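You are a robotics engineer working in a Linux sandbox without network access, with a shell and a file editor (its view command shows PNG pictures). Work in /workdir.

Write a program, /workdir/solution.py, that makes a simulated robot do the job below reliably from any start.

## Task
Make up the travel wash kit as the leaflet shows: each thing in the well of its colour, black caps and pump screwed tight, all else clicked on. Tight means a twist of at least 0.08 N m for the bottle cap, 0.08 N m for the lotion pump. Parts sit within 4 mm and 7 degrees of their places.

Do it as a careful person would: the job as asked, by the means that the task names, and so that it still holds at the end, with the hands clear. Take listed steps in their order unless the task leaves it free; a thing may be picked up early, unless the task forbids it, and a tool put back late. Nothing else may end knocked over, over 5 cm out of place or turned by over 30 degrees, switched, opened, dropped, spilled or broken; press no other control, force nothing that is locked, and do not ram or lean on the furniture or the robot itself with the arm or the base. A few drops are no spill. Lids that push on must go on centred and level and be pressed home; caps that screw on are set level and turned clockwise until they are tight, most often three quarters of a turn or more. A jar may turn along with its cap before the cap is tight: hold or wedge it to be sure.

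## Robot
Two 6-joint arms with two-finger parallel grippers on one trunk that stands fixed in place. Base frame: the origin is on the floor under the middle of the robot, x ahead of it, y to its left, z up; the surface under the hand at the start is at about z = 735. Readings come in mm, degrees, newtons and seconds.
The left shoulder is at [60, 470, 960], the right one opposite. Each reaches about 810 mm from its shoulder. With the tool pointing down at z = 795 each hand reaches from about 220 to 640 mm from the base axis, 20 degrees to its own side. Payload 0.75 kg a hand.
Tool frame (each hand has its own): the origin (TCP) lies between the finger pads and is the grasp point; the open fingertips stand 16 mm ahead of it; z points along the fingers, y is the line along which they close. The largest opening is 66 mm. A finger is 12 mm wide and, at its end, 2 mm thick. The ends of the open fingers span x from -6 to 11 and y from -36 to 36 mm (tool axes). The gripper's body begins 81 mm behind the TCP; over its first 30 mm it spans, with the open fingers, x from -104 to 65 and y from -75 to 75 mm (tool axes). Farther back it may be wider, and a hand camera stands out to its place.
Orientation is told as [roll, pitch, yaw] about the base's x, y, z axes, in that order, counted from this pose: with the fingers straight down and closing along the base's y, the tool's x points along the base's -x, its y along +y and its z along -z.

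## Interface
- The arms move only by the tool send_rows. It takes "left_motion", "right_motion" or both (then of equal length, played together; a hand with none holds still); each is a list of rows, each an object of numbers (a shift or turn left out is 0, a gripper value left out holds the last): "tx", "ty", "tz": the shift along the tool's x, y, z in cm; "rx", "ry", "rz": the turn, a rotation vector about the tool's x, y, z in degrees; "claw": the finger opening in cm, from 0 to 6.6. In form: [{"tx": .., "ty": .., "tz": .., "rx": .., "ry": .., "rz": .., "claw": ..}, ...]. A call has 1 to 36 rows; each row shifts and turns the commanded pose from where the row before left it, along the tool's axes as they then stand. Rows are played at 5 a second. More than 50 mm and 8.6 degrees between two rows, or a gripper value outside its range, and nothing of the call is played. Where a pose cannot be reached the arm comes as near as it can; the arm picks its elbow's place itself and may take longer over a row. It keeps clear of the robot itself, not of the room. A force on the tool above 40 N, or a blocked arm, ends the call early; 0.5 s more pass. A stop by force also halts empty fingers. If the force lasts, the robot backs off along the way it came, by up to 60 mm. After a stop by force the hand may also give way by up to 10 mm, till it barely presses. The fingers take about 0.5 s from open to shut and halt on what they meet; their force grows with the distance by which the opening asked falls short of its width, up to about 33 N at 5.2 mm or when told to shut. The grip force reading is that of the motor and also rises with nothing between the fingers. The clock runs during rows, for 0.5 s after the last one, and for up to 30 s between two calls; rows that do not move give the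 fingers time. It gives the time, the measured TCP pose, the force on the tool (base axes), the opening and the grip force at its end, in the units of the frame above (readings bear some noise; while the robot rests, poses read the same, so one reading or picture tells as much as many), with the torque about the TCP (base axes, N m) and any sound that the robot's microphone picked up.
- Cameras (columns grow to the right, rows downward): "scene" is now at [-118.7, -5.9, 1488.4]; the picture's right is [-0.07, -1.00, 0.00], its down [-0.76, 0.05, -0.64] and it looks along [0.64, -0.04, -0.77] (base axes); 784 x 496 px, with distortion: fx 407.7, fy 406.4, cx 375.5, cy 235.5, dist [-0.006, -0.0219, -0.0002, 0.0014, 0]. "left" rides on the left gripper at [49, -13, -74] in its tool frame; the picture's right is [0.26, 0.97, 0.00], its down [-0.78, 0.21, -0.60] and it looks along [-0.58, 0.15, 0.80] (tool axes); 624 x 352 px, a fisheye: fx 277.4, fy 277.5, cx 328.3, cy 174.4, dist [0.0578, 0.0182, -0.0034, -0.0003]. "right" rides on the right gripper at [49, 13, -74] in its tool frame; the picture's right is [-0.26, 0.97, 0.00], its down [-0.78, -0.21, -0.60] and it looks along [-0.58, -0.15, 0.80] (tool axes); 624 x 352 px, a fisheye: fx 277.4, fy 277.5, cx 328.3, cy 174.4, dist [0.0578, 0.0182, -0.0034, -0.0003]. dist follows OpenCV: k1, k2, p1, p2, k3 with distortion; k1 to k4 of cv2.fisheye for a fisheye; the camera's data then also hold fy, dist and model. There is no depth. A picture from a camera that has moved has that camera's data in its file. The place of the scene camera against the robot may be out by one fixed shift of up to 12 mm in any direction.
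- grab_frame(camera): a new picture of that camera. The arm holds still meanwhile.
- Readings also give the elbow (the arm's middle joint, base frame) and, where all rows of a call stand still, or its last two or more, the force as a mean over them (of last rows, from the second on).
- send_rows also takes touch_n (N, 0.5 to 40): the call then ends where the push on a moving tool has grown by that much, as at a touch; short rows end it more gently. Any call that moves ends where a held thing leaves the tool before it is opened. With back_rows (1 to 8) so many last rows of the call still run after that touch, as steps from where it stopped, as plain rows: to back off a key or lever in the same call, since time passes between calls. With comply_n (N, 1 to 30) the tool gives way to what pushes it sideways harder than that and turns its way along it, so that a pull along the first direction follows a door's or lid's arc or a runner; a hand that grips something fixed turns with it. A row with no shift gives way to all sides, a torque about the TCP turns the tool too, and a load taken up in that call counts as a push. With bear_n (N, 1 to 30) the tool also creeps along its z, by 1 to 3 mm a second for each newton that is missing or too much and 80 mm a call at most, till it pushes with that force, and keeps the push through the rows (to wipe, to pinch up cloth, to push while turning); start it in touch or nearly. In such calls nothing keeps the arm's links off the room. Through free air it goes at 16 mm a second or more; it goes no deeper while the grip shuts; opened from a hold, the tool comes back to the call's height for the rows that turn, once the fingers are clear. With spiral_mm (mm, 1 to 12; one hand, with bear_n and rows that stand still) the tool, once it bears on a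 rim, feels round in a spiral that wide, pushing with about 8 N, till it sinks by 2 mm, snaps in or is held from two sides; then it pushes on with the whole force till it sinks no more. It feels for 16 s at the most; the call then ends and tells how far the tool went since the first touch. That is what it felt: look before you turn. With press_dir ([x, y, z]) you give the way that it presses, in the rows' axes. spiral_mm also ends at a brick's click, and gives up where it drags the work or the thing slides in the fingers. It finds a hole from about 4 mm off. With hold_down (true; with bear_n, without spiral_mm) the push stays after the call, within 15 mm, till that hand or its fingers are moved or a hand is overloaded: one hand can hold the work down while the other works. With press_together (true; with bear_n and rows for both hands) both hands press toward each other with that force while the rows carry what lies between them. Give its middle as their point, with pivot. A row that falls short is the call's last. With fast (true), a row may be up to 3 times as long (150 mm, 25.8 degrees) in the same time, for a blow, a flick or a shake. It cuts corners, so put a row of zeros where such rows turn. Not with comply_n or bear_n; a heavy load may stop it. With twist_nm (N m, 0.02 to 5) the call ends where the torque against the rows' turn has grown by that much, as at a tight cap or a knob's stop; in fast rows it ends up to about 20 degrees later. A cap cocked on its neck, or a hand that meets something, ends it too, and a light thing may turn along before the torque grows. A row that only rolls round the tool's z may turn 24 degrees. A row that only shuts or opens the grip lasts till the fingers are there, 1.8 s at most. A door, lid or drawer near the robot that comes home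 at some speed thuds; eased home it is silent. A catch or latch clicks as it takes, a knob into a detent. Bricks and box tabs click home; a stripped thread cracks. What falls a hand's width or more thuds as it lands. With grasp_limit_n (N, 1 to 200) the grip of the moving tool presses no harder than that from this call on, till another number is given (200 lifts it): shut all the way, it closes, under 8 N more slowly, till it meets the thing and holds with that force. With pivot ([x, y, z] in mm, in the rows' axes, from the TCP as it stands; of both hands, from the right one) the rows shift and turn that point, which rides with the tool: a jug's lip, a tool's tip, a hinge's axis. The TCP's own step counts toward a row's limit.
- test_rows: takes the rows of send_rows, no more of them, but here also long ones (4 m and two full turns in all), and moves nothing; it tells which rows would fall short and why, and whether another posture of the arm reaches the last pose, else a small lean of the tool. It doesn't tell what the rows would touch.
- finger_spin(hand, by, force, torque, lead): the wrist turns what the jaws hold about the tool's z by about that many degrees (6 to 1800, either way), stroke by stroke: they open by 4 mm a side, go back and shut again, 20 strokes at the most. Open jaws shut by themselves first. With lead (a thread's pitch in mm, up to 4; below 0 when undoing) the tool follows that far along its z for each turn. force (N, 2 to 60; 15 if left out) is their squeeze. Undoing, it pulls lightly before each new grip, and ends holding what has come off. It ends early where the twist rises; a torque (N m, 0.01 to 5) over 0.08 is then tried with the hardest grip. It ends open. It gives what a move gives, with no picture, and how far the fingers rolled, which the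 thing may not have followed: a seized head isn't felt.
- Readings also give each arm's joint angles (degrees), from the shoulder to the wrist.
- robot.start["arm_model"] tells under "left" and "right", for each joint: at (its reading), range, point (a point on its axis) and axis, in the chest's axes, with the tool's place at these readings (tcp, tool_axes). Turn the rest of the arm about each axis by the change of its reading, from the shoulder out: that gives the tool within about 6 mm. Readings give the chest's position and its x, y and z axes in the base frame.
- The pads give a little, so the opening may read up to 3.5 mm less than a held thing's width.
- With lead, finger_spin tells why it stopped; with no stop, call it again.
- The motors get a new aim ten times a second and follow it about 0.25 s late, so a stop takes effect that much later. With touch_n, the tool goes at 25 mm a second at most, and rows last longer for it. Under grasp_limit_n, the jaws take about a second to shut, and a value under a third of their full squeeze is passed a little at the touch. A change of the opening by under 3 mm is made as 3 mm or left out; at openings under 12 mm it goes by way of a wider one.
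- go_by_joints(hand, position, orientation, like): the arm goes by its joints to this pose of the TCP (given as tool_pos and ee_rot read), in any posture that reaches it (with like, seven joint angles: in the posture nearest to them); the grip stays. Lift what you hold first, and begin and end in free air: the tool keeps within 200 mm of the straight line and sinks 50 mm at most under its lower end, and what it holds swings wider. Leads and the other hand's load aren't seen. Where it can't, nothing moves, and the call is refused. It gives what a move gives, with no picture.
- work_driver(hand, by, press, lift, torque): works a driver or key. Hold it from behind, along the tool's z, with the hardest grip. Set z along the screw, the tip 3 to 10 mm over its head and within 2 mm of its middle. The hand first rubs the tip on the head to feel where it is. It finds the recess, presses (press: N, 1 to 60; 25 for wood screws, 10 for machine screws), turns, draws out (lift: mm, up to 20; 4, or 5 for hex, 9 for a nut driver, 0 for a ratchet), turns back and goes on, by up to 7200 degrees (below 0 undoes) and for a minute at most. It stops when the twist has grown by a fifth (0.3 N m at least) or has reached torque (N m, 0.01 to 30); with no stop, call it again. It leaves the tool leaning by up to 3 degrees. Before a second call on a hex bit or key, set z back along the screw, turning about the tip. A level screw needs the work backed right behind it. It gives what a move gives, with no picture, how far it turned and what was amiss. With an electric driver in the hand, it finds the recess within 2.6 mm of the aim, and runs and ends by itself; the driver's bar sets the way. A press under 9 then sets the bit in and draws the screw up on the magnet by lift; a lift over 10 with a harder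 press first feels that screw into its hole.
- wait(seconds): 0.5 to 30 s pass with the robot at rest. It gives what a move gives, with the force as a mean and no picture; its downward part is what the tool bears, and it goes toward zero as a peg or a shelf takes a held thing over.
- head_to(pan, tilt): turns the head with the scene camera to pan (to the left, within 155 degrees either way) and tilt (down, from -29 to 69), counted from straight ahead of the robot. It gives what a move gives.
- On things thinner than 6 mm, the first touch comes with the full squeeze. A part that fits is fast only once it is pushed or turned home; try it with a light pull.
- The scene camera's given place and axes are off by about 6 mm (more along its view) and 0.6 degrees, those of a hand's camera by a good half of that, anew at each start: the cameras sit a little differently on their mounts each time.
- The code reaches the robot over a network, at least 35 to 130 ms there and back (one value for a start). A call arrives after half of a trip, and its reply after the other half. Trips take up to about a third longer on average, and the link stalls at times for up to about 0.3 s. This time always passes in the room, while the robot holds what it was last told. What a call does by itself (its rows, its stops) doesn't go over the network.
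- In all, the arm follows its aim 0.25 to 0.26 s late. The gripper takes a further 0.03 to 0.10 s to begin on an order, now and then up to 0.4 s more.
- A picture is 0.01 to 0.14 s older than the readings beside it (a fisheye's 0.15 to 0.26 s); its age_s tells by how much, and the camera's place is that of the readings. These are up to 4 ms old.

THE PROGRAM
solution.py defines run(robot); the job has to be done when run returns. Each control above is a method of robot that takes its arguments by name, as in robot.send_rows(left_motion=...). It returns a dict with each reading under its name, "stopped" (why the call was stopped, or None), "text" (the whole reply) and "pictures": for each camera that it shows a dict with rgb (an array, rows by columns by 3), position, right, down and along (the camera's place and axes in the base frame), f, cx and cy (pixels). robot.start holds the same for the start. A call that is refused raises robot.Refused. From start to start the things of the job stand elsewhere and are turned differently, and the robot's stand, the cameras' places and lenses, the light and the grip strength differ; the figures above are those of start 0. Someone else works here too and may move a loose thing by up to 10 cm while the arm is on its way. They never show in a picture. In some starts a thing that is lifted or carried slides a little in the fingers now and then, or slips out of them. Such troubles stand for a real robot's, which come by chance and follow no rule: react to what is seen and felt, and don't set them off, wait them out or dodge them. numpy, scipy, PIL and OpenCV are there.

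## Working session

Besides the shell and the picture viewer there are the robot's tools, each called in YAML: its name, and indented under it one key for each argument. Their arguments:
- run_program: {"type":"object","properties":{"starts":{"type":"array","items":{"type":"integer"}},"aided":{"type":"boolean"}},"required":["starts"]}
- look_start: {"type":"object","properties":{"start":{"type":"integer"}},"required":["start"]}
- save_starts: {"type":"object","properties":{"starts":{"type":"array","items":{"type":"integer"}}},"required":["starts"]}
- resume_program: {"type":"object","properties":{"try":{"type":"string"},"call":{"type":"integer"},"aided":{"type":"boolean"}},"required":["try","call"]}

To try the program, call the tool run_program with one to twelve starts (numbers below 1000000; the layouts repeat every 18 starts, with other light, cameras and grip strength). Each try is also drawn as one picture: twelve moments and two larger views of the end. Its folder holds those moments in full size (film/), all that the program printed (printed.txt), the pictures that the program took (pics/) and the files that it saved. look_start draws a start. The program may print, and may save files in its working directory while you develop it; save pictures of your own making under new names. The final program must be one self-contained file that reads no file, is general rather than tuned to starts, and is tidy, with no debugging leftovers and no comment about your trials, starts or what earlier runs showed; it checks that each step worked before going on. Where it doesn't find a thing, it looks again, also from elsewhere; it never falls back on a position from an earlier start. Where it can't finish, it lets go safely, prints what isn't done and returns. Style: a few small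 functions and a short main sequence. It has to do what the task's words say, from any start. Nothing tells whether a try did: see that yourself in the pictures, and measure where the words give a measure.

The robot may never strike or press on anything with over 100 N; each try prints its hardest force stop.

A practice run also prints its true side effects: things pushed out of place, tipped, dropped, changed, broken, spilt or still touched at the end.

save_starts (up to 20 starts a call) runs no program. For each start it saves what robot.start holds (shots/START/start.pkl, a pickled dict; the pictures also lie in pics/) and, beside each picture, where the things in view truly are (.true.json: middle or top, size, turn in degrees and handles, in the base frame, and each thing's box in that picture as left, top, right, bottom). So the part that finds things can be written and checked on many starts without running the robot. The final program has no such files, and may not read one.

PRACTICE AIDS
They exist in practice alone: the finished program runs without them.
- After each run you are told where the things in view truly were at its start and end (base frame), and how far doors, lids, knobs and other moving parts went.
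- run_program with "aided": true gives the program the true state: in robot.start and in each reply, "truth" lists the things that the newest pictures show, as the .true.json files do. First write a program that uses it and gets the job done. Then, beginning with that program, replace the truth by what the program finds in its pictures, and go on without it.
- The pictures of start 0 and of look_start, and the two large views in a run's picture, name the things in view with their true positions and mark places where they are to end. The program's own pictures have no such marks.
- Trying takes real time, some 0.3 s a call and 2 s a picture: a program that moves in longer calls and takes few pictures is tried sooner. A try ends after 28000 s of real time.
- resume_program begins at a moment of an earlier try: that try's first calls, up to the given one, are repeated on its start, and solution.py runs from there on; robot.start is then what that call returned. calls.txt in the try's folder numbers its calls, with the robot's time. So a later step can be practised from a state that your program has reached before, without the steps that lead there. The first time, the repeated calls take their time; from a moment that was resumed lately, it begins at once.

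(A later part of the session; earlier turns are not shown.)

```bash
cd /workdir && cat src/g_arm* src/h_room* src/i_calib* src/j_plan*
```

```text
# ---------------------------------------------------------------- one arm
# The motors' readings are off by a few degrees and the joints trail their aims by their friction.
# An Arm learns the first and allows for the second, so that its users deal in true poses only.

ERROR_SPREAD = np.array([2, 1, 1, 4, 3, 4, 0.1, 0.1, 0.3, 3, 3, 3, 0.4, 0.4, 0.4])  # joints, sag, camera mount
FRICTION = np.array([0.15, 0.41, 0.38, 0.15, 0.13, 0.15])  # degrees by which a joint trails
GIVE = np.array([0.3, 0.57, 0.3, 0.5, 0.5, 1.0])  # degrees for each N m
HOME = np.array([0, -8, 108, 0, 80, 0.0])


def rows_between(A, B):
    step = inverse(A) @ B
    n = int(max(gap(A, B) / 48, np.linalg.norm(to_rotvec(step[:3, :3])) / 8.3)) + 1
    poses = [between(A, B, k / n) for k in range(n + 1)]
    steps = [inverse(a) @ b for a, b in zip(poses, poses[1:])]
    return [dict(zip(("tx", "ty", "tz", "rx", "ry", "rz"), map(float, np.r_[s[:3, 3] / 10, to_rotvec(s[:3, :3])])))
            for s in steps]


class Arm:
    def __init__(self, robot, side):
        self.robot, self.side = robot, side
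        self.errors = np.zeros(len(ERROR_SPREAD))
        self.way = np.ones(6)  # the direction in which each joint moved last
        self.signs = np.array([-1, 1, 1, -1, 1, -1]) if side == "left" else np.ones(6)
        self.drift, self.push, self.grey = np.zeros(3), np.zeros(3), np.ones(3)
        self.take(robot.start)
        self.aim = self.read_pose
        self.nominal_mount = inverse(self.read_pose) @ picture_pose(robot.start["pictures"][side])

    def take(self, reply):
        position, rpy, angles = (reply[f"{self.side}_{key}"] for key in ("tool_pos", "ee_rot", "joint angles"))
        self.read_pose = pose(position, Rotation.from_euler("xyz", rpy, degrees=True).as_matrix() @ DOWN)
        angles = np.delete(angles, 2) * self.signs
        exact = backward(self.side, self.read_pose, angles)
        self.read = exact if exact is not None and abs(exact - angles).max() < 1 else angles
        self.width, self.reply = reply[f"{self.side}_grip_width"], reply

    def offsets(self, read, errors):
        sag = (weight_torques(self.side, read) - [0, 8, 4, 0, 0, 0])[[1, 2, 4]] * errors[6:9]
        return errors[:6] + [0, sag[0], sag[1], 0, sag[2], 0]

    def mount(self, errors):
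        return pose(errors[9:12]) @ nudged(self.nominal_mount, np.r_[0, 0, 0, errors[12:]])

    def camera(self, read, errors):
        return forward(self.side, read + self.offsets(read, errors)) @ self.mount(errors)

    @property
    def q(self):
        return self.read + self.offsets(self.read, self.errors)

    @property
    def tool(self):
        return forward(self.side, self.q)

    def look(self):
        view = View(self.robot.grab_frame(camera=self.side)["pictures"][self.side], self.grey)
        view.T, view.tool, view.read = self.camera(self.read, self.errors), self.tool, self.read
        hide_fingers(view, view.tool, self.width)
        return view

    def lag(self, q):
        """How far each joint comes to rest from its aim."""
        weight = weight_torques(self.side, q)
        return [0, 0.13, 0.055, 0, 0, 0] * weight + [0, 0, 0, 0, 0.28, 0] - self.way * (FRICTION + [0, 0.06 * weight[1], 0, 0, 0, 0])

    def aim_for(self, q):
        """The pose to command so that the joints come to rest at q and the fingertips push with self.push."""
        torques = joint_torques(self.side, q, self.push, apply(forward(self.side, q), FINGERTIP))
        aim = forward(self.side, q - self.offsets(q - self.errors[:6], self.errors) - self.lag(q) + GIVE * torques)
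        return shifted(aim, -self.drift)

    def rows_to(self, q):
        rows = rows_between(self.aim, self.aim_for(q))
        self.aim = self.aim_for(q)
        return rows

    def anchor(self):
        """Commands the aim outright; rows only ever change it, and stops and seeking lose track of it."""
        like = backward(self.side, self.aim, self.read)
        rpy = Rotation.from_matrix(self.aim[:3, :3] @ DOWN).as_euler("xyz", degrees=True)
        try:
            self.take(self.robot.go_by_joints(hand=self.side, position=self.aim[:3, 3].tolist(), orientation=rpy.tolist(),
                                              like=np.insert(like * self.signs, 2, 0).tolist()))
        except self.robot.Refused as refusal:
            print(refusal)

    def send(self, rows, **options):
        """Plays the rows; returns why they were stopped, or None."""
        for k in range(0, len(rows), 36):
            self.take(self.robot.send_rows(**{f"{self.side}_motion": rows[k:k + 36]}, **options))
            if self.reply["stopped"]:
                self.aim = self.read_pose
                return self.reply["stopped"]
        return None

    def follow(self, path, width=None, rest=1, **options):
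        """Goes through the joint angles of path, one for each row, taking up a joint's slack where it turns back."""
        rows, last = [], self.q
        for q in path:
            way = np.where(abs(q - last) > 0.02, np.sign(q - last), self.way)
            turns_back, self.way = (way != self.way)[1:3].any(), way
            rows += (self.rows_to(last) if turns_back else []) + self.rows_to(q)
            last = q
        if width is not None:
            rows[0]["claw"] = float(np.clip(width, 0, 66)) / 10
        return self.send(rows + [{}] * rest, **options)

    def line(self, target, step):
        """Joint angles along the straight line to a tool pose, in steps that grow and shrink smoothly."""
        start, path = self.tool, [self.q]
        angle = np.linalg.norm(to_rotvec(start[:3, :3].T @ target[:3, :3]))
        for share in eased(max(gap(start, target) / step, angle / 5)):
            path.append(backward(self.side, between(start, target, share), path[-1]))
            if path[-1] is None:
                raise Trouble("out of reach")
        return path[1:]

    def move(self, target, step=12.0, **options):
        return self.follow(self.line(target, step), **options)

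    def advance(self, target, along, step=4.0, rest=1):
        """Goes on to target with each joint's slack kept where a motion in the direction along puts it."""
        q = backward(self.side, target, self.q)
        if not within_reach(q):
            raise Trouble("out of reach")
        rate = q - backward(self.side, shifted(target, -unit(along)), q)
        self.way = np.where(abs(rate) > 0.002, np.sign(rate), self.way)
        aim = self.aim_for(q)
        aims = [self.aim] + [between(self.aim, aim, share) for share in eased(gap(self.aim, aim) / step)]
        self.aim = aim
        return self.send(sum(map(rows_between, aims, aims[1:]), []) + [{}] * rest)

    def glide(self, target, along, step=5.0):
        """Advances through free air, and learns from what it misses the target by."""
        if self.advance(target, along, step):
            raise Trouble("the hand met something")
        self.drift = np.clip(self.drift + 0.7 * (self.tool - target)[:3, 3], -6, 6)
        print("      glide miss", self.tool[:3, 3] - target[:3, 3], "drift", self.drift, self.way)  #DBG

    def slant(self, tool):
        """Upward and a little sideways, so that the waist too has its slack taken up on the way down."""
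        return Z + 0.12 * unit(np.cross(Z, tool[:3, 3] - SHOULDER[self.side]))


class Trouble(Exception):
    """A step did not work."""


def eased(steps):
    n = int(1.3 * steps) + 1
    s = np.arange(1, n + 1) / n
    return 0.4 * s + 0.3 * (1 - np.cos(np.pi * s))
# ---------------------------------------------------------------- room for the hand

def lattice(xs, ys, zs, step):
    lines = [np.linspace(a, b, int(abs(b - a) / step) + 2) for a, b in (xs, ys, zs)]
    return np.array([p for p in itertools.product(*lines) if any(v in (ends[0], ends[-1]) for v, ends in zip(p, lines))])


FINGER_SKIN = np.vstack([lattice(np.array([-2, 10]) + s * np.array([-17, 10]), (5 * s, 2 + 22 * s), (17 - 52 * s,) * 2, 11)
                         for s in np.linspace(0, 1, 7)] + [lattice((-25, 25), (5, 34), (-44, -75), 17)])
BODY_SKIN = np.vstack([lattice((-30, 30), (-78, 78), (-77, -111), 16), lattice((30, 69), (-34, 34), (-64, -111), 16),
                       lattice((-108, -35), (-34, 34), (-77, -150), 20), lattice((-44, 44), (-50, 50), (-125, -235), 28)])
FINGER_SKIN = np.unique(FINGER_SKIN, axis=0)
PARKED = {"left": np.array([25, -30, 125, 0, 85, 0.0]), "right": np.array([-10, -30, 125, 0, 85, 0.0])}
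FURNITURE = [Thing("table", box(2000, 2000, 0, TABLE_Z), T=pose()), Thing("trunk", box(165, 900, 700, 840), T=pose())]
UNSEEN = Thing("what may be on the table", box(2000, 2000, 0, TABLE_Z + 95), T=pose())


def hand_skin(width):
    return np.vstack([finger_points(FINGER_SKIN, width, 1), finger_points(FINGER_SKIN, width, -1), BODY_SKIN])


def clearance(points, obstacles):
    low, high = points.min(0), points.max(0)
    centre, reach = (low + high) / 2, np.linalg.norm(high - low) / 2
    return min((thing.distance(points).min() for thing in obstacles if thing.distance(centre) < reach + 20), default=99.0)


def within_reach(q):
    return q is not None and (q > JOINT_LOW).all() and (q < JOINT_HIGH).all()


def joint_path(side, corners):
    """Joint angles for each row along straight lines between the corners."""
    fine = np.vstack([np.linspace(a, b, 12, endpoint=False) for a, b in zip(corners, corners[1:])] + [corners[-1]])
    poses = [forward(side, q) for q in fine]
    rows = [max(gap(A, B) / 38, np.linalg.norm(to_rotvec(A[:3, :3].T @ B[:3, :3])) / 6.2, abs(a - b).max() / 7) + 1e-6
            for A, B, a, b in zip(poses, poses[1:], fine, fine[1:])]
    along = np.r_[0, np.cumsum(rows)]
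    return np.column_stack([np.interp(eased(along[-1]) * along[-1], along, column) for column in fine.T])


def travel(arm, goal, obstacles, load=np.zeros((0, 3)), width=None):
    """Goes to the joint angles goal, drawing up and back as far as needed; load is what it holds, in the tool's frame."""
    skin = np.vstack([hand_skin(max(arm.width, width or 0)), load])

    def room(q):
        return clearance(apply(forward(arm.side, q), skin), obstacles)

    def drawn_back(q, share):
        return q + share * (HOME - q) * [0, 1, 1, 1, 1, 0]

    needed, options = min(25.0, room(arm.q) - 1, room(goal) - 1), []
    for share in (0, 0.15, 0.3, 0.5, 0.75, 1):
        path = joint_path(arm.side, [arm.q, drawn_back(arm.q, share), drawn_back(goal, share), goal])
        bulge = np.minimum(np.arange(len(path)), np.arange(len(path))[::-1])
        options.append((min(room(q) - min(needed + 4 * k, 25) for q, k in zip(path, bulge)), path))
        if options[-1][0] > 0:
            break
    spare, path = max(options, key=lambda option: option[0])
    print("   travel", arm.side, "share", share, "spare", round(spare, 1), "needed", round(needed, 1), "rows", len(path))  #DBG
    arm.drift = np.zeros(3)
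    if spare < -15 or arm.follow(path, width, rest=0):
        raise Trouble("no free way for the hand")
    arm.anchor()


def is_parked(arm):
    return abs(arm.q - PARKED[arm.side]).max() < 12


def park(arm, obstacles):
    if not is_parked(arm):
        travel(arm, PARKED[arm.side], obstacles, width=66)


def viewpoints(arm, point, distance, obstacles):
    """Postures from which the hand's camera looks at the point, each with its line of sight."""
    for yaw, lean, roll in itertools.product((-30, -15, 0, 15, 30), (-15, 0, 15, 30), (-55, -25, 0, 25, 55)):
        R = hand_axes(heading(point - SHOULDER[arm.side]) + yaw, lean) @ turn(Z, roll)
        sight = R @ unit(arm.nominal_mount[:3, 2] + 0.15 * Z)
        T = pose(point - distance * sight - R @ arm.nominal_mount[:3, 3], R)
        q = backward(arm.side, T)
        if within_reach(q) and q[4] > 20 and clearance(apply(T, hand_skin(66)), obstacles) > 38:
            yield q, sight
# ---------------------------------------------------------------- learning the arms' errors

def caddy_viewpoints(arm, caddy, obstacles, n=6):
    """Postures, as unlike each other as can be, from which the hand's camera sees the caddy."""
    found = [q for distance in (220, 270) for q, _ in viewpoints(arm, caddy[:3, 3], distance, obstacles)]
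    weights = np.array([2, 2, 1.5, 1, 1, 0.5])
    chosen = [min(found, key=lambda q: abs(q[3]) + abs(q[5]))]
    while len(chosen) < n:
        chosen.append(max(found, key=lambda q: min(np.linalg.norm((q - c) * weights) for c in chosen)))
    return chosen[:1] + sorted(chosen[1:], key=lambda q: q[5])


def fingertip_sighting(arm, view):
    """Where the middle between the fingertips lies in the camera's frame."""
    view.clear = np.ones_like(view.clear)
    starts = [view.tool @ pose(step) for step in itertools.product((0, -5, 5), repeat=3)]
    T, share, _ = best_fit(fit([view], lambda eye: finger_edges(arm.width), view.tool, (4, 4, 4, 0.4, 0.4, 0.4),
                               (12, 8, 5, 3, 2), start=start) for start in starts)
    print("   fingers", arm.width, apply(inverse(view.T) @ T, FINGERTIP), round(share, 2))  #DBG
    return [apply(inverse(view.T) @ T, FINGERTIP)] if share > 0.9 else []


def solve_errors(arms, sightings, fingertips, caddy):
    """Sets the arms' errors so that all sightings agree, and returns the caddy's pose."""
    n = len(ERROR_SPREAD)

    def misfits(x):
        T, out = nudged(caddy, np.r_[x[-3:-1], 0, 0, 0, x[-1]]), [x[:-3], x[-3:] / 30]
        for k, arm in enumerate(arms):
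            errors = x[k * n:k * n + n] * ERROR_SPREAD
            for read, seen in sightings[arm]:
                miss = inverse(T) @ arm.camera(read, errors) @ seen
                out += [miss[:3, 3] / 0.5, to_rotvec(miss[:3, :3]) / 0.15]
            out += [(apply(arm.mount(errors), tip) - FINGERTIP) / 0.3 for tip in fingertips[arm]]
        return np.concatenate(out)

    x = least_squares(misfits, np.zeros(n * len(arms) + 3), loss="soft_l1", f_scale=3).x
    for k, arm in enumerate(arms):
        arm.errors = x[k * n:k * n + n] * ERROR_SPREAD
        print("   errors", arm.side, arm.errors, len(sightings[arm]))  #DBG
    print("   misfit", misfits(x)[2 * n + 3:].std(), abs(misfits(x)[2 * n + 3:]).max())  #DBG
    return nudged(caddy, np.r_[x[-3:-1], 0, 0, 0, x[-1]])


def calibrate(arms, caddy, obstacles):
    """Looks at the caddy from several sides with each hand; returns its true pose."""
    sightings, fingertips = {arm: [] for arm in arms}, {arm: [] for arm in arms}
    for arm in arms:
        for q, width in zip(caddy_viewpoints(arm, caddy, obstacles), (66, 40, 66, 52, 66, 66)):
            travel(arm, q, obstacles, width=width)
            arm.send([{}])
            view = arm.look()
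            fingertips[arm] += fingertip_sighting(arm, copy.copy(view))
            T, share, _ = fit_caddy(view, search_caddy(view, caddy, 50, (-6, -3, 0, 3, 6), (0.92, 0.96, 1, 1.04, 1.08)))
            print("   caddy", round(share, 2))  #DBG
            if share > 0.8:
                sightings[arm].append((view.read, inverse(view.T) @ T))
                arm.grey = caddy_grey(view, T)
        park(arm, obstacles)
        if len(sightings[arm]) < 3:
            raise Trouble(f"the {arm.side} hand's camera does not find the caddy")
    return solve_errors(arms, sightings, fingertips, caddy)
# ---------------------------------------------------------------- choosing grips

LEANS = (0, 10, 20, 28, 36, 44, 52)
LYING_LEANS = (40, 50, 60, 70, 80, -40, -50, -60)


@dataclass(eq=False)
class Grip:
    arm: Arm
    lean: float  # of the fingers against the thing's axis; below 0 with the camera on top
    face: float = 0.0  # which way round the thing's axis the fingers point

    def hand(self, thing):
        """The tool's pose in the thing's frame."""
        R = hand_axes(self.face, self.lean)
        height = thing.grip_from + 4.9 * abs(R[2, 0]) + 5.3 * abs(R[2, 2])
        return pose(height * Z - R @ FINGERTIP, R)


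def opening(thing):
    return thing.width + 15


def posture_cost(side, tools):
    """How awkward the arm's postures are at these tool poses; inf if it can't work there."""
    cost, q = 0.0, np.zeros(6)
    for tool in tools:
        q = backward(side, tool, q)
        if not within_reach(q) or abs(q[4]) < 11:
            return np.inf
        cost = max(cost, (max(0, 58 - q[2]) / 14) ** 2 + (max(0, 26 - abs(q[4])) / 8) ** 2 + (q[3] / 90) ** 2 + (q[5] / 140) ** 2)
    return cost


def room_cost(tools, width, obstacles):
    skin = hand_skin(width)
    room = min(clearance(apply(tool, skin) + 6 * Z, obstacles) for tool in tools)
    return 12 * np.exp(-room / 5) if room > 2 else np.inf


def best_turn(thing, grip, T, rise, obstacles):
    """The cost of the grip at the thing's pose T and above it, and the best of the poses that are alike to T."""
    options = []
    for angle in thing.alike:
        tool = spun(T, angle) @ grip.hand(thing)
        tools = [tool, shifted(tool, rise * Z), backed(tool, 30), backed(tool, 60)]
        options.append((posture_cost(grip.arm.side, tools), angle, tools))
    best = (np.inf, T)
    for cost, angle, tools in sorted(options, key=lambda option: option[:2]):
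        if cost < best[0] - 0.3:
            best = min(best, (cost + room_cost(tools, opening(thing), obstacles), spun(T, angle)), key=lambda b: b[0])
    return best


def grip_costs(thing, grips, T, rise, obstacles):
    found = {grip: best_turn(thing, grip, T, rise, obstacles) for grip in grips}
    return {grip: option for grip, option in found.items() if option[0] < np.inf}


def cheapest(takes, puts):
    """The grip that suits both ends best: cost, grip, the thing's pose to take it by, its pose when put."""
    options = [(takes[g][0] + puts[g][0] + (g.lean / 32) ** 2, g, takes[g][1], puts[g][1]) for g in takes if g in puts]
    return min(options, key=lambda option: option[0], default=(np.inf, None, None, None))


def free_spots(scene, obstacles, n=7):
    """Places on the bare table, some way apart, with the most room round them."""
    bare = sample(scene.likeness["bare"], scene.pixels(TABLE + TABLE_Z * Z)) > 0.5
    room = np.min([CELL * cv2.distanceTransform(bare.astype(np.uint8), cv2.DIST_L2, 5) + 10,
                   *(thing.distance(TABLE + (TABLE_Z + 8) * Z) for thing in obstacles if thing not in FURNITURE)], axis=0)
    worth, spots = (np.minimum(room, 70) - 0.05 * np.linalg.norm(TABLE - [370, 0, 0], axis=2)) * (room > 38), []
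    while len(spots) < n and worth.max() > 0:
        spots.append(TABLE[np.unravel_index(worth.argmax(), worth.shape)])
        worth[np.linalg.norm(TABLE - spots[-1], axis=2) < 80] = 0
    return spots


def all_grips(bench, thing):
    leans = sorted({*LEANS, *(LYING_LEANS if thing.lies else ())})
    return [Grip(*choice) for choice in itertools.product(bench.arms, leans, thing.faces)]


def plan_carry(bench, thing):
    """The next carry toward the thing's seat: the arm, its hand's pose on the thing, where the thing goes, whether that is the seat."""
    obstacles, grips = bench.obstacles(thing), all_grips(bench, thing)
    takes = grip_costs(thing, grips, thing.T, 50, obstacles)
    puts = grip_costs(thing, grips, bench.seat(thing), bench.entry(thing) + 30, obstacles)
    best = (*cheapest(takes, puts), True)
    if best[0] > 7 and thing.shape is not HEAD:
        lying = thing.lies and not thing.square
        ways = resting_poses(thing, True)[::2] if lying else [spun(pose(TABLE_Z * Z), yaw) for yaw in range(0, 180 if thing.square else 1, 20)]
        for spot, way in itertools.product(free_spots(bench.scene, obstacles), ways):
            rests = grip_costs(thing, [g for g in grips if g in takes or g in puts], shifted(way, spot), 50, obstacles)
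            first, second = cheapest(takes, rests), cheapest(rests, puts)
            best = min(best, (first[0] + second[0] + 2, *first[1:], False), key=lambda option: option[0])
    if best[0] == np.inf:
        raise Trouble("no grip reaches both it and its place")
    print("  plan", thing.name, round(best[0], 1), best[1].arm.side, best[1].lean, best[1].face, round(heading(best[2][:3, 0])), round(heading(best[3][:3, 0])), best[3][:3, 3], best[4])  #DBG
    _, grip, start, end, final = best
    spin = inverse(thing.T) @ start
    return grip.arm, spin @ grip.hand(thing), end @ inverse(spin), final


def plan_grip(bench, thing):
    """The arm, and its hand's pose on the thing, that hold it best where it is."""
    costs = grip_costs(thing, all_grips(bench, thing), thing.T, 0, bench.obstacles(thing))
    cost, grip, T, _ = cheapest(costs, costs)
    if cost == np.inf:
        raise Trouble("no grip reaches it")
    return grip.arm, inverse(thing.T) @ T @ grip.hand(thing)


def plan_strokes(bench, thing):
    """The grip that suits turning the thing best, the spin at which a stroke begins and how far it goes."""
    obstacles, best = bench.obstacles(thing), (0, None, 0, 0)
    for grip in (Grip(arm, lean) for arm in bench.arms for lean in LEANS):
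        costs, last = [], None
        for spin in range(-180, 300, 6):
            tool = spun(pose(thing.T[:3, 3]), spin) @ grip.hand(thing)
            cost = posture_cost(grip.arm.side, [tool, backed(tool, 45)])
            cost += room_cost([tool, backed(tool, 45)], opening(thing), obstacles) if cost < 5 else 0
            q = backward(grip.arm.side, tool)
            smooth = last is not None and cost < 5 and abs(q - last).max() < 20
            costs, last = costs[-16:] + [cost] if smooth else [], q
            span = 6 * (len(costs) - 1)
            if costs and (score := span / (8 + np.mean(costs) + (grip.lean / 32) ** 2)) > best[0]:
                best = (score, grip, spin, span)
    if best[3] < 24:
        raise Trouble("no hand has room to turn it")
    print("  strokes", best[1].arm.side, best[1].lean, best[2:])  #DBG
    return best[1:]
```

```bash
cd /workdir && cat src/k_bench* src/l_skills* src/m_main*
```

```text
# ---------------------------------------------------------------- what is where

SURVEY_SPOTS = [(600, 330), (350, 330), (330, 80), (330, -80), (350, -330), (600, -330)]


def levelled(caddy):
    return pose([*caddy[:2, 3], TABLE_Z + CADDY_HEIGHT], turn(Z, heading(caddy[:3, 0])))


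def is_found(fitted):
    return fitted[1] > 0.55 and fitted[2] > 15


class Bench:
    def __init__(self, robot):
        self.robot = robot
        self.arms = [Arm(robot, side) for side in ("left", "right")]
        self.caddy, self.stand = Thing("caddy", box(*CADDY_HALF, -CADDY_HEIGHT, 0)), Thing("stand", STAND)
        self.things, self.strangers, self.fixtures = kit(), neighbours_things(), []
        self.scene = self.ours = self.theirs = self.hold = None

    def obstacles(self, *but):
        return [t for t in [*FURNITURE, self.caddy, self.stand, *self.fixtures, *self.strangers, *self.things]
                if t.T is not None and t not in but]

    def blockers(self, *but):
        return self.obstacles(*FURNITURE, *but)

    def clear_way(self, arm=None):
        """Parks all arms but this one."""
        for other in self.arms:
            if other is not arm:
                park(other, self.obstacles())

    def seat(self, thing):
        if not thing.base:
            return self.caddy.T @ pose([*WELLS[thing.colour][:2], thing.level])
        T = thing.base.T @ pose(thing.level * Z)
        return spun(T, heading((inverse(T) @ self.caddy.T)[:3, 0]))

    def entry(self, thing):
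        """How far above its seat the thing meets what is there."""
        seat = self.seat(thing)[:3, 3]
        tops = [apply(t.T, t.shape.high * Z) for t in self.things if t.placed]
        return max([self.caddy.T[2, 3]] + [top[2] for top in tops if np.linalg.norm(top[:2] - seat[:2]) < 15]) - seat[2] - thing.shape.low

    def scene_picture(self, grey=(1, 1, 1)):
        self.clear_way()
        return View(self.robot.grab_frame(camera="scene")["pictures"]["scene"], grey)

    def look_at(self, point, distance, sights, extra=()):
        """A picture of the point from the hand that can look at it most nearly along one of the lines of sight."""
        obstacles = self.obstacles() + list(extra)
        options = [(min(np.linalg.norm(sight - unit(wanted)) for wanted in sights) + 0.1 * is_parked(arm)
                    + 0.05 * posture_cost(arm.side, [forward(arm.side, q)]), arm, q)
                   for arm in self.arms for q, sight in viewpoints(arm, point, distance, obstacles)]
        if not options:
            return self.look_at(point, distance + 50, sights, extra) if distance < 450 else self.scene
        _, arm, q = min(options, key=lambda option: option[0])
        self.clear_way(arm)
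        travel(arm, q, obstacles, width=66)
        arm.send([{}])
        return arm.look()

    def find_caddy(self):
        """Turns the head until it has the caddy in sight; returns the picture and the caddy's pose in it."""
        for pan in (0, 20, -20):
            self.robot.head_to(pan=pan, tilt=48)
            view = self.scene_picture()
            guess = search_caddy(view, levelled(spun(pose(480 * X), -90)), 260, range(-20, 21, 4), (1,))
            seen, share, _ = fit_caddy(view, guess, (8, 8, 8, 0.6, 0.6, 3), (4, 3, 2, 2))
            print("   scene caddy", seen[:3, 3], round(share, 2))  #DBG
            if share > 0.6:
                return view, seen
        raise Trouble("the caddy is not in sight")

    def set_up(self):
        """Finds the caddy and what is fixed round it, and brings the cameras and both arms into one frame."""
        self.scene, seen = self.find_caddy()
        self.scene.grey = caddy_grey(self.scene, seen)
        self.caddy.T = levelled(seen)
        self.scene.T = self.caddy.T @ inverse(seen) @ self.scene.T
        own, other = search_leaflets(self.scene, self.caddy.T)
        self.fixtures = [own, other, Thing("wall", box(100, 2000, 0, 2000), T=pose([own.T[0, 3] + 295, 0, 0]))]
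        step = calibrate(self.arms, self.caddy.T, self.obstacles() + [UNSEEN]) @ inverse(self.caddy.T)
        for item in [self.scene, self.caddy, *self.fixtures]:
            item.T = step @ item.T
        on_table, aside = TABLE[..., 0] > own.T[0, 3] - 335, other.T[1, 3] - TABLE[..., 1]
        self.ours, self.theirs = on_table & (aside > 170), on_table & (aside < 350)
        self.search(self.things + self.strangers, self.hand_views([UNSEEN]))

    def hand_views(self, extra=()):
        return [self.look_at(np.array([x, y, TABLE_Z]), 300, [0.6 * X - Z], extra) for x, y in SURVEY_SPOTS]

    def search(self, things, views):
        """Looks for the things in the scene and these views, those that are least easy to mistake first."""
        views = [self.scene, *views]
        for thing in sorted(things, key=lambda t: (t.shape is HEAD, t in self.strangers, t.colour in ("white", "pale", "black"), -t.shape.radius)):
            if thing.shape is HEAD:
                thing.T = search(thing, views, self.blockers(self.stand, self.fixtures[-1]), self.ours)
                self.stand.T = self.stand.T if thing.T is None else thing.T @ inverse(HEAD_IN_STAND)
            else:
                region = self.theirs if thing in self.strangers else self.ours
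                thing.T = search(thing, views, self.blockers(self.fixtures[-1]), region, thing.shape in (PUMP, TUBE))
            print("   search", thing.name, *[f"{f[0]:.2f}@{f[1][0, 3]:.0f},{f[1][1, 3]:.0f}" for f in search.found[:2]], "NONE" * (thing.T is None))  #DBG

    def survey(self, closely=False):
        """Follows the caddy and finds the loose things that are no longer where they were, if need be with the hands' cameras."""
        view = self.scene_picture(self.scene.grey)
        view.T, self.scene = self.scene.T, view
        self.see_caddy(view, (0, -4, 4), (4, 3, 2, 2))
        loose = [t for t in self.things if not t.placed]
        for thing in loose:
            if thing.T is not None and thing.shape is not HEAD and has_gone(thing, view, self.blockers(thing)):
                thing.T = None
        if not closely:
            self.search([t for t in loose if t.T is None], [])
        if missing := [t for t in loose if t.T is None]:
            self.search(missing, self.hand_views([UNSEEN]))

    def move_caddy(self, step):
        for thing in [self.caddy] + [t for t in self.things if t.placed]:
            thing.T = step @ thing.T

    def see_caddy(self, view, yaws=(0,), reaches=(10, 6, 4, 3, 2)):
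        """Brings the caddy, and all that is in it, to where the picture shows it."""
        T, share, count = best_fit(fit_caddy(view, spun(levelled(self.caddy.T), yaw), (3, 3, 0.3, 0.1, 0.1, 1), reaches,
                                             self.blockers(self.caddy)) for yaw in yaws)
        print("      caddy", T[:3, 3] - self.caddy.T[:3, 3], to_rotvec((T @ inverse(self.caddy.T))[:3, :3]), round(share, 2), count)  #DBG
        if share > 0.7 and count > 30:
            self.move_caddy(T @ inverse(self.caddy.T))

    def see(self, thing, view, prior, spread, frame=None, starts=()):
        """Brings the thing to where the picture shows it; spread is along and about the axes of frame."""
        fitted = best_fit(fit_thing(thing, [view], prior, spread, (8, 6, 4, 3, 2), prior if frame is None else frame,
                                    blockers=self.blockers(thing), start=start) for start in (thing.T, *starts))
        report(view, thing, prior, fitted)  #DBG
        if is_found(fitted):
            thing.T = fitted[0]
        return is_found(fitted)

    def see_stack(self, thing, view):
        """Brings a thing that is in the caddy, and those under and on it, to where the picture shows them."""
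        if thing.base:
            self.see_stack(thing.base, view)
        before, seat = thing.T, self.seat(thing)
        spread = (0.3, 0.3, 0.2, 1, 1, 3 * (thing.shape is HEAD)) if thing.base else (1, 1, 0.2, 0.7, 0.7, thing.square)
        self.see(thing, view, spun(seat, heading((inverse(seat) @ thing.T)[:3, 0])), spread)
        for other in self.things:
            if other.placed and other.rests_on(thing):
                other.T = thing.T @ inverse(before) @ other.T
# ---------------------------------------------------------------- taking and putting

def side_view(arm, tool, obstacles):
    """Joint angles for a look from beside the way in to tool."""
    poses = [shifted(tool @ pose([0, aside, -65]), up * Z) for aside in (45, -45, 0) for up in (10, 30)] + [backed(tool, 60)]
    costs = [posture_cost(arm.side, [T]) + room_cost([T], 66, obstacles) + 0.5 * k for k, T in enumerate(poses)]
    return backward(arm.side, poses[np.argmin(np.minimum(costs, [np.inf] * 6 + [99]))])


def locate(bench, thing, views, prior, reaches):
    """Brings a thing that stands free to where the views show it; the last one has to show it by itself."""
    blockers = bench.blockers(thing)
    fitted = fit_loose(thing, views[-1:], prior, reaches, blockers=blockers, start=thing.T)
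    report(views[-1], thing, prior, fitted)  #DBG
    if not is_found(fitted):
        thing.T = thing.T if thing.placed else None
        raise Trouble("it is not where it was")
    thing.T = fit_loose(thing, views, prior, (6, 4, 3, 2), blockers=blockers, start=fitted[0])[0]


def shut(arm, thing):
    arm.send([{"claw": 0.0}, {}, {}], grasp_limit_n=200)
    if abs(arm.width - thing.width + 1.5) > 4:
        raise Trouble("the fingers did not close on it")


def withdraw(arm, width):
    arm.push = np.zeros(3)
    arm.send([{"claw": min(width, 66) / 10}, {}])
    arm.move(backed(arm.tool, 45), 10, rest=0)


def grasp(bench, thing, arm, hand):
    """Shuts the fingers on the thing, with the tool at the pose hand in its frame."""
    prior, views = thing.T, []
    bench.clear_way(arm)
    travel(arm, side_view(arm, prior @ hand, bench.obstacles()), bench.obstacles(), width=opening(thing))
    for back in (45, 14, 0):
        views.append(arm.look())
        locate(bench, thing, views, prior, (14, 10, 8, 6, 4, 3, 2) if back > 20 else (8, 6, 4, 3, 2))
        tool = thing.T @ hand
        if back > 20:
            arm.move(backed(tool, back + 10))
        arm.glide(backed(tool, back), tool[:3, 2], 7)
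    shut(arm, thing)
    show(arm, "   gripped", tool)  #DBG


class Hold:
    """A thing in the fingers of an arm, which have centred it and lined it up with their faces."""

    def __init__(self, bench, thing, arm):
        self.bench, self.thing, self.arm, self.taken_from = bench, thing, arm, thing.T
        found = inverse(arm.tool) @ thing.T
        axis = unit(found[:3, 2] * [1, 0, 1])
        self.pinch = pose(FINGERTIP, np.column_stack([np.cross(Y, axis), Y, axis]))
        spin = heading(self.pinch[:3, :3].T @ found[:3, 0])
        height = apply(inverse(found), FINGERTIP)[2]
        origin = apply(found, height * Z) * [1, 0, 1] - height * axis
        self.held = self.first = spun(pose(origin, self.pinch[:3, :3]), 90 * round(spin / 90) if thing.square else spin)

    @property
    def is_lost(self):
        return self.arm.width < self.thing.width / 2

    def check(self, view, spread=(0.4, 0.4, 2, 0.4, 2, 0.3)):
        """Finds how the thing lies in the fingers now."""
        tool = self.arm.tool
        self.thing.T, pinch = tool @ self.held, tool @ self.pinch
        if self.is_lost:
            raise Trouble("it slipped out of the fingers")
        if not self.bench.see(self.thing, view, tool @ self.first, spread, pinch):
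            slid = [nudged(pinch, (x, 0, z, 0, angle, 0)) @ inverse(pinch) @ self.thing.T
                    for x, z, angle in itertools.product((0, -4, 4), (0, -5, 5), (0, -10, 10))]
            if not self.bench.see(self.thing, view, self.thing.T, (3, 0.4, 5, 0.4, 10, 0.3), pinch, slid):
                raise Trouble("it is not in the fingers as it should be")
            self.first = inverse(tool) @ self.thing.T
        self.held = inverse(tool) @ self.thing.T

    def tool_for(self, T):
        return T @ inverse(self.held)

    def travel(self, tool):
        load = apply(self.held, self.thing.shape.hull())
        travel(self.arm, backward(self.arm.side, tool), self.bench.obstacles(self.thing), load)

    def sink(self, target, along, heights):
        """Goes down by these heights above target until it is held up; returns the height it has got to."""
        for height in heights:
            self.arm.advance(shifted(target, height * Z), along, 2.5)
            show(self.arm, f"   down {height:.0f}", target)  #DBG
            if self.arm.tool[2, 3] - target[2, 3] > height + 3:
                break
        return self.arm.tool[2, 3] - target[2, 3]

    def let_go(self):
        self.thing.T, self.bench.hold = self.arm.tool @ self.held, None
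        withdraw(self.arm, opening(self.thing))


def take(bench, thing, arm, hand):
    grasp(bench, thing, arm, hand)
    hold = bench.hold = Hold(bench, thing, arm)
    arm.move(shifted(arm.tool, 50 * Z), 8, rest=2)
    hold.check(arm.look(), (0.7, 0.5, 0.7, 0.4, 2, 0.3))
    hold.first = hold.held
    return hold


def set_down(hold, goal):
    """Puts the held thing down outside the caddy."""
    arm = hold.arm
    hold.travel(shifted(hold.tool_for(goal), 35 * Z))
    with contextlib.suppress(Trouble):
        hold.check(arm.look())
    target = hold.tool_for(goal)
    for height in (22, 16):
        arm.glide(shifted(target, height * Z), -Z)
    hold.sink(target, -Z, (9, 3, -3))
    hold.let_go()
    hold.thing.T = pose([*hold.thing.T[:2, 3], goal[2, 3]], goal[:3, :3])


def lower(hold, goal):
    """Lets the held thing into its seat; where it lands on a rim, it is lifted and tried again."""
    bench, thing, arm = hold.bench, hold.thing, hold.arm
    spin, target = heading((inverse(bench.seat(thing)) @ goal)[:3, 0]), hold.tool_for(goal)
    slant, lead = arm.slant(target), bench.entry(thing) - thing.meets

    def above(height):
        return shifted(target, (thing.meets + height) * Z + min(height, 16) * (slant - Z))

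    hold.travel(above(max(lead + 22, 30)))
    heights = [lead + 10, lead + 3] if lead > 12 else []
    for farther in (0, 0, 1.2, -1.2, 0, 2.4, -2.4):
        for height in heights + [15, 9, 5.5, 2.5]:
            if height > 8:
                view = arm.look()
                hold.check(view)
                bench.see_caddy(view)
                if thing.base:
                    bench.see_stack(thing.base, view)
                target = hold.tool_for(spun(bench.seat(thing), spin))
                target = shifted(target, farther * unit((thing.T[:3, 3] - view.eye) * [1, 1, 0]))
            arm.glide(above(height), -slant)
        if hold.sink(target, -slant, (*np.arange(thing.meets - 5, thing.rests, -7), thing.rests - 3)) < thing.rests + 2:
            return target
        snap(arm, "blocked")  #DBG
        arm.move(above(24), 6, rest=2)
        heights = []
    raise Trouble("it does not go into its seat")


def press(arm, target):
    """Pushes straight down, harder each time, until something snaps."""
    for force in range(6, 31, 4):
        arm.push = -force * Z
        stopped = arm.advance(pose([*target[:2, 3], arm.tool[2, 3] - 1], target[:3, :3]), -arm.slant(target), rest=2)
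        show(arm, f"   press {force}", target)  #DBG
        arm.drift[:2] += 0.7 * (arm.tool - target)[:2, 3]
        if stopped or any(word in arm.reply["text"] for word in ("snap", "click")):
            break
    arm.push = np.zeros(3)
    arm.advance(pose([*target[:2, 3], arm.tool[2, 3]], target[:3, :3]), -arm.slant(target))
    show(arm, "   eased", target)  #DBG


# ---------------------------------------------------------------- screwing

PITCH = 3.0
STOP_TWIST, TIGHT_READING = 0.04, 0.28  # N m: beyond the joints' friction, and together with it


def swing(arm, T, hand, angles, sinks=0.0, **options):
    """Carries the hand, whose pose is given in the frame T, through these turns about its axis."""
    path = [arm.q]
    for angle, depth in zip(angles, np.linspace(0, sinks, len(angles))):
        path.append(backward(arm.side, shifted(spun(T, angle), -depth * Z) @ hand, path[-1]))
    if not all(map(within_reach, path[1:])):
        raise Trouble("out of reach")
    return arm.follow(path[2:], **options)


def stroke(arm, T, hand, span, sinks):
    """Turns what the fingers hold clockwise, bearing down so that the caddy stays; returns how far, and whether it resisted."""
    arm.push = -8 * Z
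    arm.follow([arm.q])
    stopped = swing(arm, T, hand, np.linspace(0, -span, int(span / 5) + 2), sinks, twist_nm=STOP_TWIST)
    turned, twist = -heading((inverse(T) @ arm.tool @ inverse(hand))[:3, 0]), arm.reply[f"{arm.side}_moment"][2]
    show(arm, f"   stroke {turned:.0f}", shifted(spun(T, -turned), -sinks * Z) @ hand)  #DBG
    arm.push = np.zeros(3)
    arm.follow([arm.q], rest=0)
    return turned, bool(stopped) or twist > TIGHT_READING


def screw(bench, thing):
    """Turns the thing on, in short strokes toward the end of its thread, until two in a row meet its resistance."""
    grip, first, span = plan_strokes(bench, thing)
    arm, hand, level = grip.arm, grip.hand(thing), bench.seat(thing)[2, 3]
    left = np.clip(thing.T[2, 3] - level, 0, thing.rests) * 360 / PITCH
    thing.T, resisted = spun(pose(thing.T[:3, 3]), first), 0
    grasp(bench, thing, arm, hand)
    while left > -600:
        T, angle = spun(pose(thing.T[:3, 3]), first), np.clip(left + 20, 30, span)
        turned, resists = stroke(arm, T, hand, angle, np.clip(left, 0, angle) * PITCH / 360)
        left, resisted = left - max(turned, 10), resisted + 1 if resists and left < 150 else 0
        print("      left", round(left), resists); tr(bench, thing.name, thing.base.name, "caddy")  #DBG
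        thing.T = T = pose([*T[:2, 3], level + max(left, 0) * PITCH / 360], T[:3, :3])
        if resisted == 2:
            return withdraw(arm, opening(thing))
        arm.send([{"claw": opening(thing) / 10}])
        swing(arm, T, backed(hand, 7), np.linspace(-turned, 0, int(abs(turned) / 7) + 2), rest=2)
        bench.see(thing, arm.look(), T, (3, 3, 0.3, 0, 0, 0))
        step, thing.T = pose((thing.T - T)[:3, 3] * [1, 1, 0]), T
        bench.move_caddy(step)
        arm.glide(thing.T @ hand, (T @ hand)[:3, 2], 7)
        shut(arm, thing)
    raise Trouble("it does not get tight")
# ---------------------------------------------------------------- the job

def find_open_end(bench, tube):
    """Looks along the lying brush cover and puts its frame at the open end."""
    view = bench.look_at(tube.middle, 180, [way * tube.T[:3, 2] - 0.9 * Z for way in (1, -1)])
    locate(bench, tube, [view], tube.T, (12, 8, 6, 4, 3, 2))
    near, far = sorted((tube.T, tube.T @ pose(TUBE.high * Z, turn(X, 180))), key=lambda T: gap(T, view.T))
    tube.T = near if looks_open(near, view) else far


def put_in(bench, thing):
    """Carries the thing from the table to its seat, with a stop on the way where one grip can't do it."""
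    if thing.T is None:
        raise Trouble("it is nowhere to be seen")
    if thing.shape is TUBE and thing.lies:
        find_open_end(bench, thing)
    for _ in range(3):
        arm, hand, goal, final = plan_carry(bench, thing)
        hold = take(bench, thing, arm, hand)
        if final:
            break
        set_down(hold, goal)
    else:
        raise Trouble("no grip reaches both it and its place")
    target = lower(hold, goal)
    if thing.fixing == "click":
        press(arm, target)
    hold.let_go()
    thing.placed = True
    if thing.fixing == "screw":
        thing.T = shifted(bench.seat(thing), thing.rests * Z)


def push_home(bench, thing):
    arm, hand = plan_grip(bench, thing)
    grasp(bench, thing, arm, hand)
    press(arm, arm.tool)
    withdraw(arm, opening(thing))


def inspect(bench, thing):
    """Makes sure that the thing sits in its seat."""
    for aside in (0, -0.6, 0.6):
        view = bench.look_at(bench.seat(thing)[:3, 3] + thing.shape.high / 2 * Z, 200, [bench.caddy.T[:3, :3] @ [aside, 1, -0.9]])
        bench.see_caddy(view, (0, -4, 4))
        if thing.base:
            bench.see_stack(thing.base, view)
        seat = spun(bench.seat(thing), heading((inverse(bench.seat(thing)) @ thing.T)[:3, 0]))
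        if bench.see(thing, view, seat, (0.4, 0.4, 4, 1.5, 1.5, thing.square), starts=(seat, shifted(seat, thing.rests * Z))):
            print("   INSPECT", thing.name, (thing.T - seat)[:3, 3], round(tilt(thing.T), 1)); tr(bench, thing.name)  #DBG
            if gap(thing.T, seat) > 2.5 or tilt(thing.T) > 6:
                raise Trouble("it is not home")
            return
    thing.placed, thing.T = False, None
    raise Trouble("it is not in its place")


def recover(bench):
    """Puts back what a hand holds and takes the hands away."""
    hold = bench.hold
    if hold and not hold.is_lost:
        with contextlib.suppress(Trouble):
            set_down(hold, hold.taken_from)
    if bench.hold:
        hold.thing.T = bench.hold = None
    for arm in bench.arms:
        if not is_parked(arm):
            with contextlib.suppress(Trouble):
                withdraw(arm, arm.width + 12)


def assemble(bench, thing):
    """Gets one thing home; returns whether that worked."""
    for attempt in range(6):
        try:
            if not thing.placed:
                bench.survey(closely=attempt > 1)
                put_in(bench, thing)
            elif thing.fixing != "screw":
                push_home(bench, thing)
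            if thing.fixing == "screw":
                screw(bench, thing)
            inspect(bench, thing)
            return True
        except Trouble as trouble:
            print(f"{thing.name}: {trouble}")
            recover(bench)
    return False


def run(robot):
    bench = Bench(robot)
    to_do = list(bench.things)
    try:
        bench.set_up()
        while to_do and assemble(bench, to_do[0]):
            to_do.pop(0)
        bench.clear_way()
    except (Trouble, robot.Refused) as trouble:
        print(trouble)
        recover(bench)
    print("Not done: " + ", ".join(thing.name for thing in to_do) if to_do else "The kit is made up.")
```

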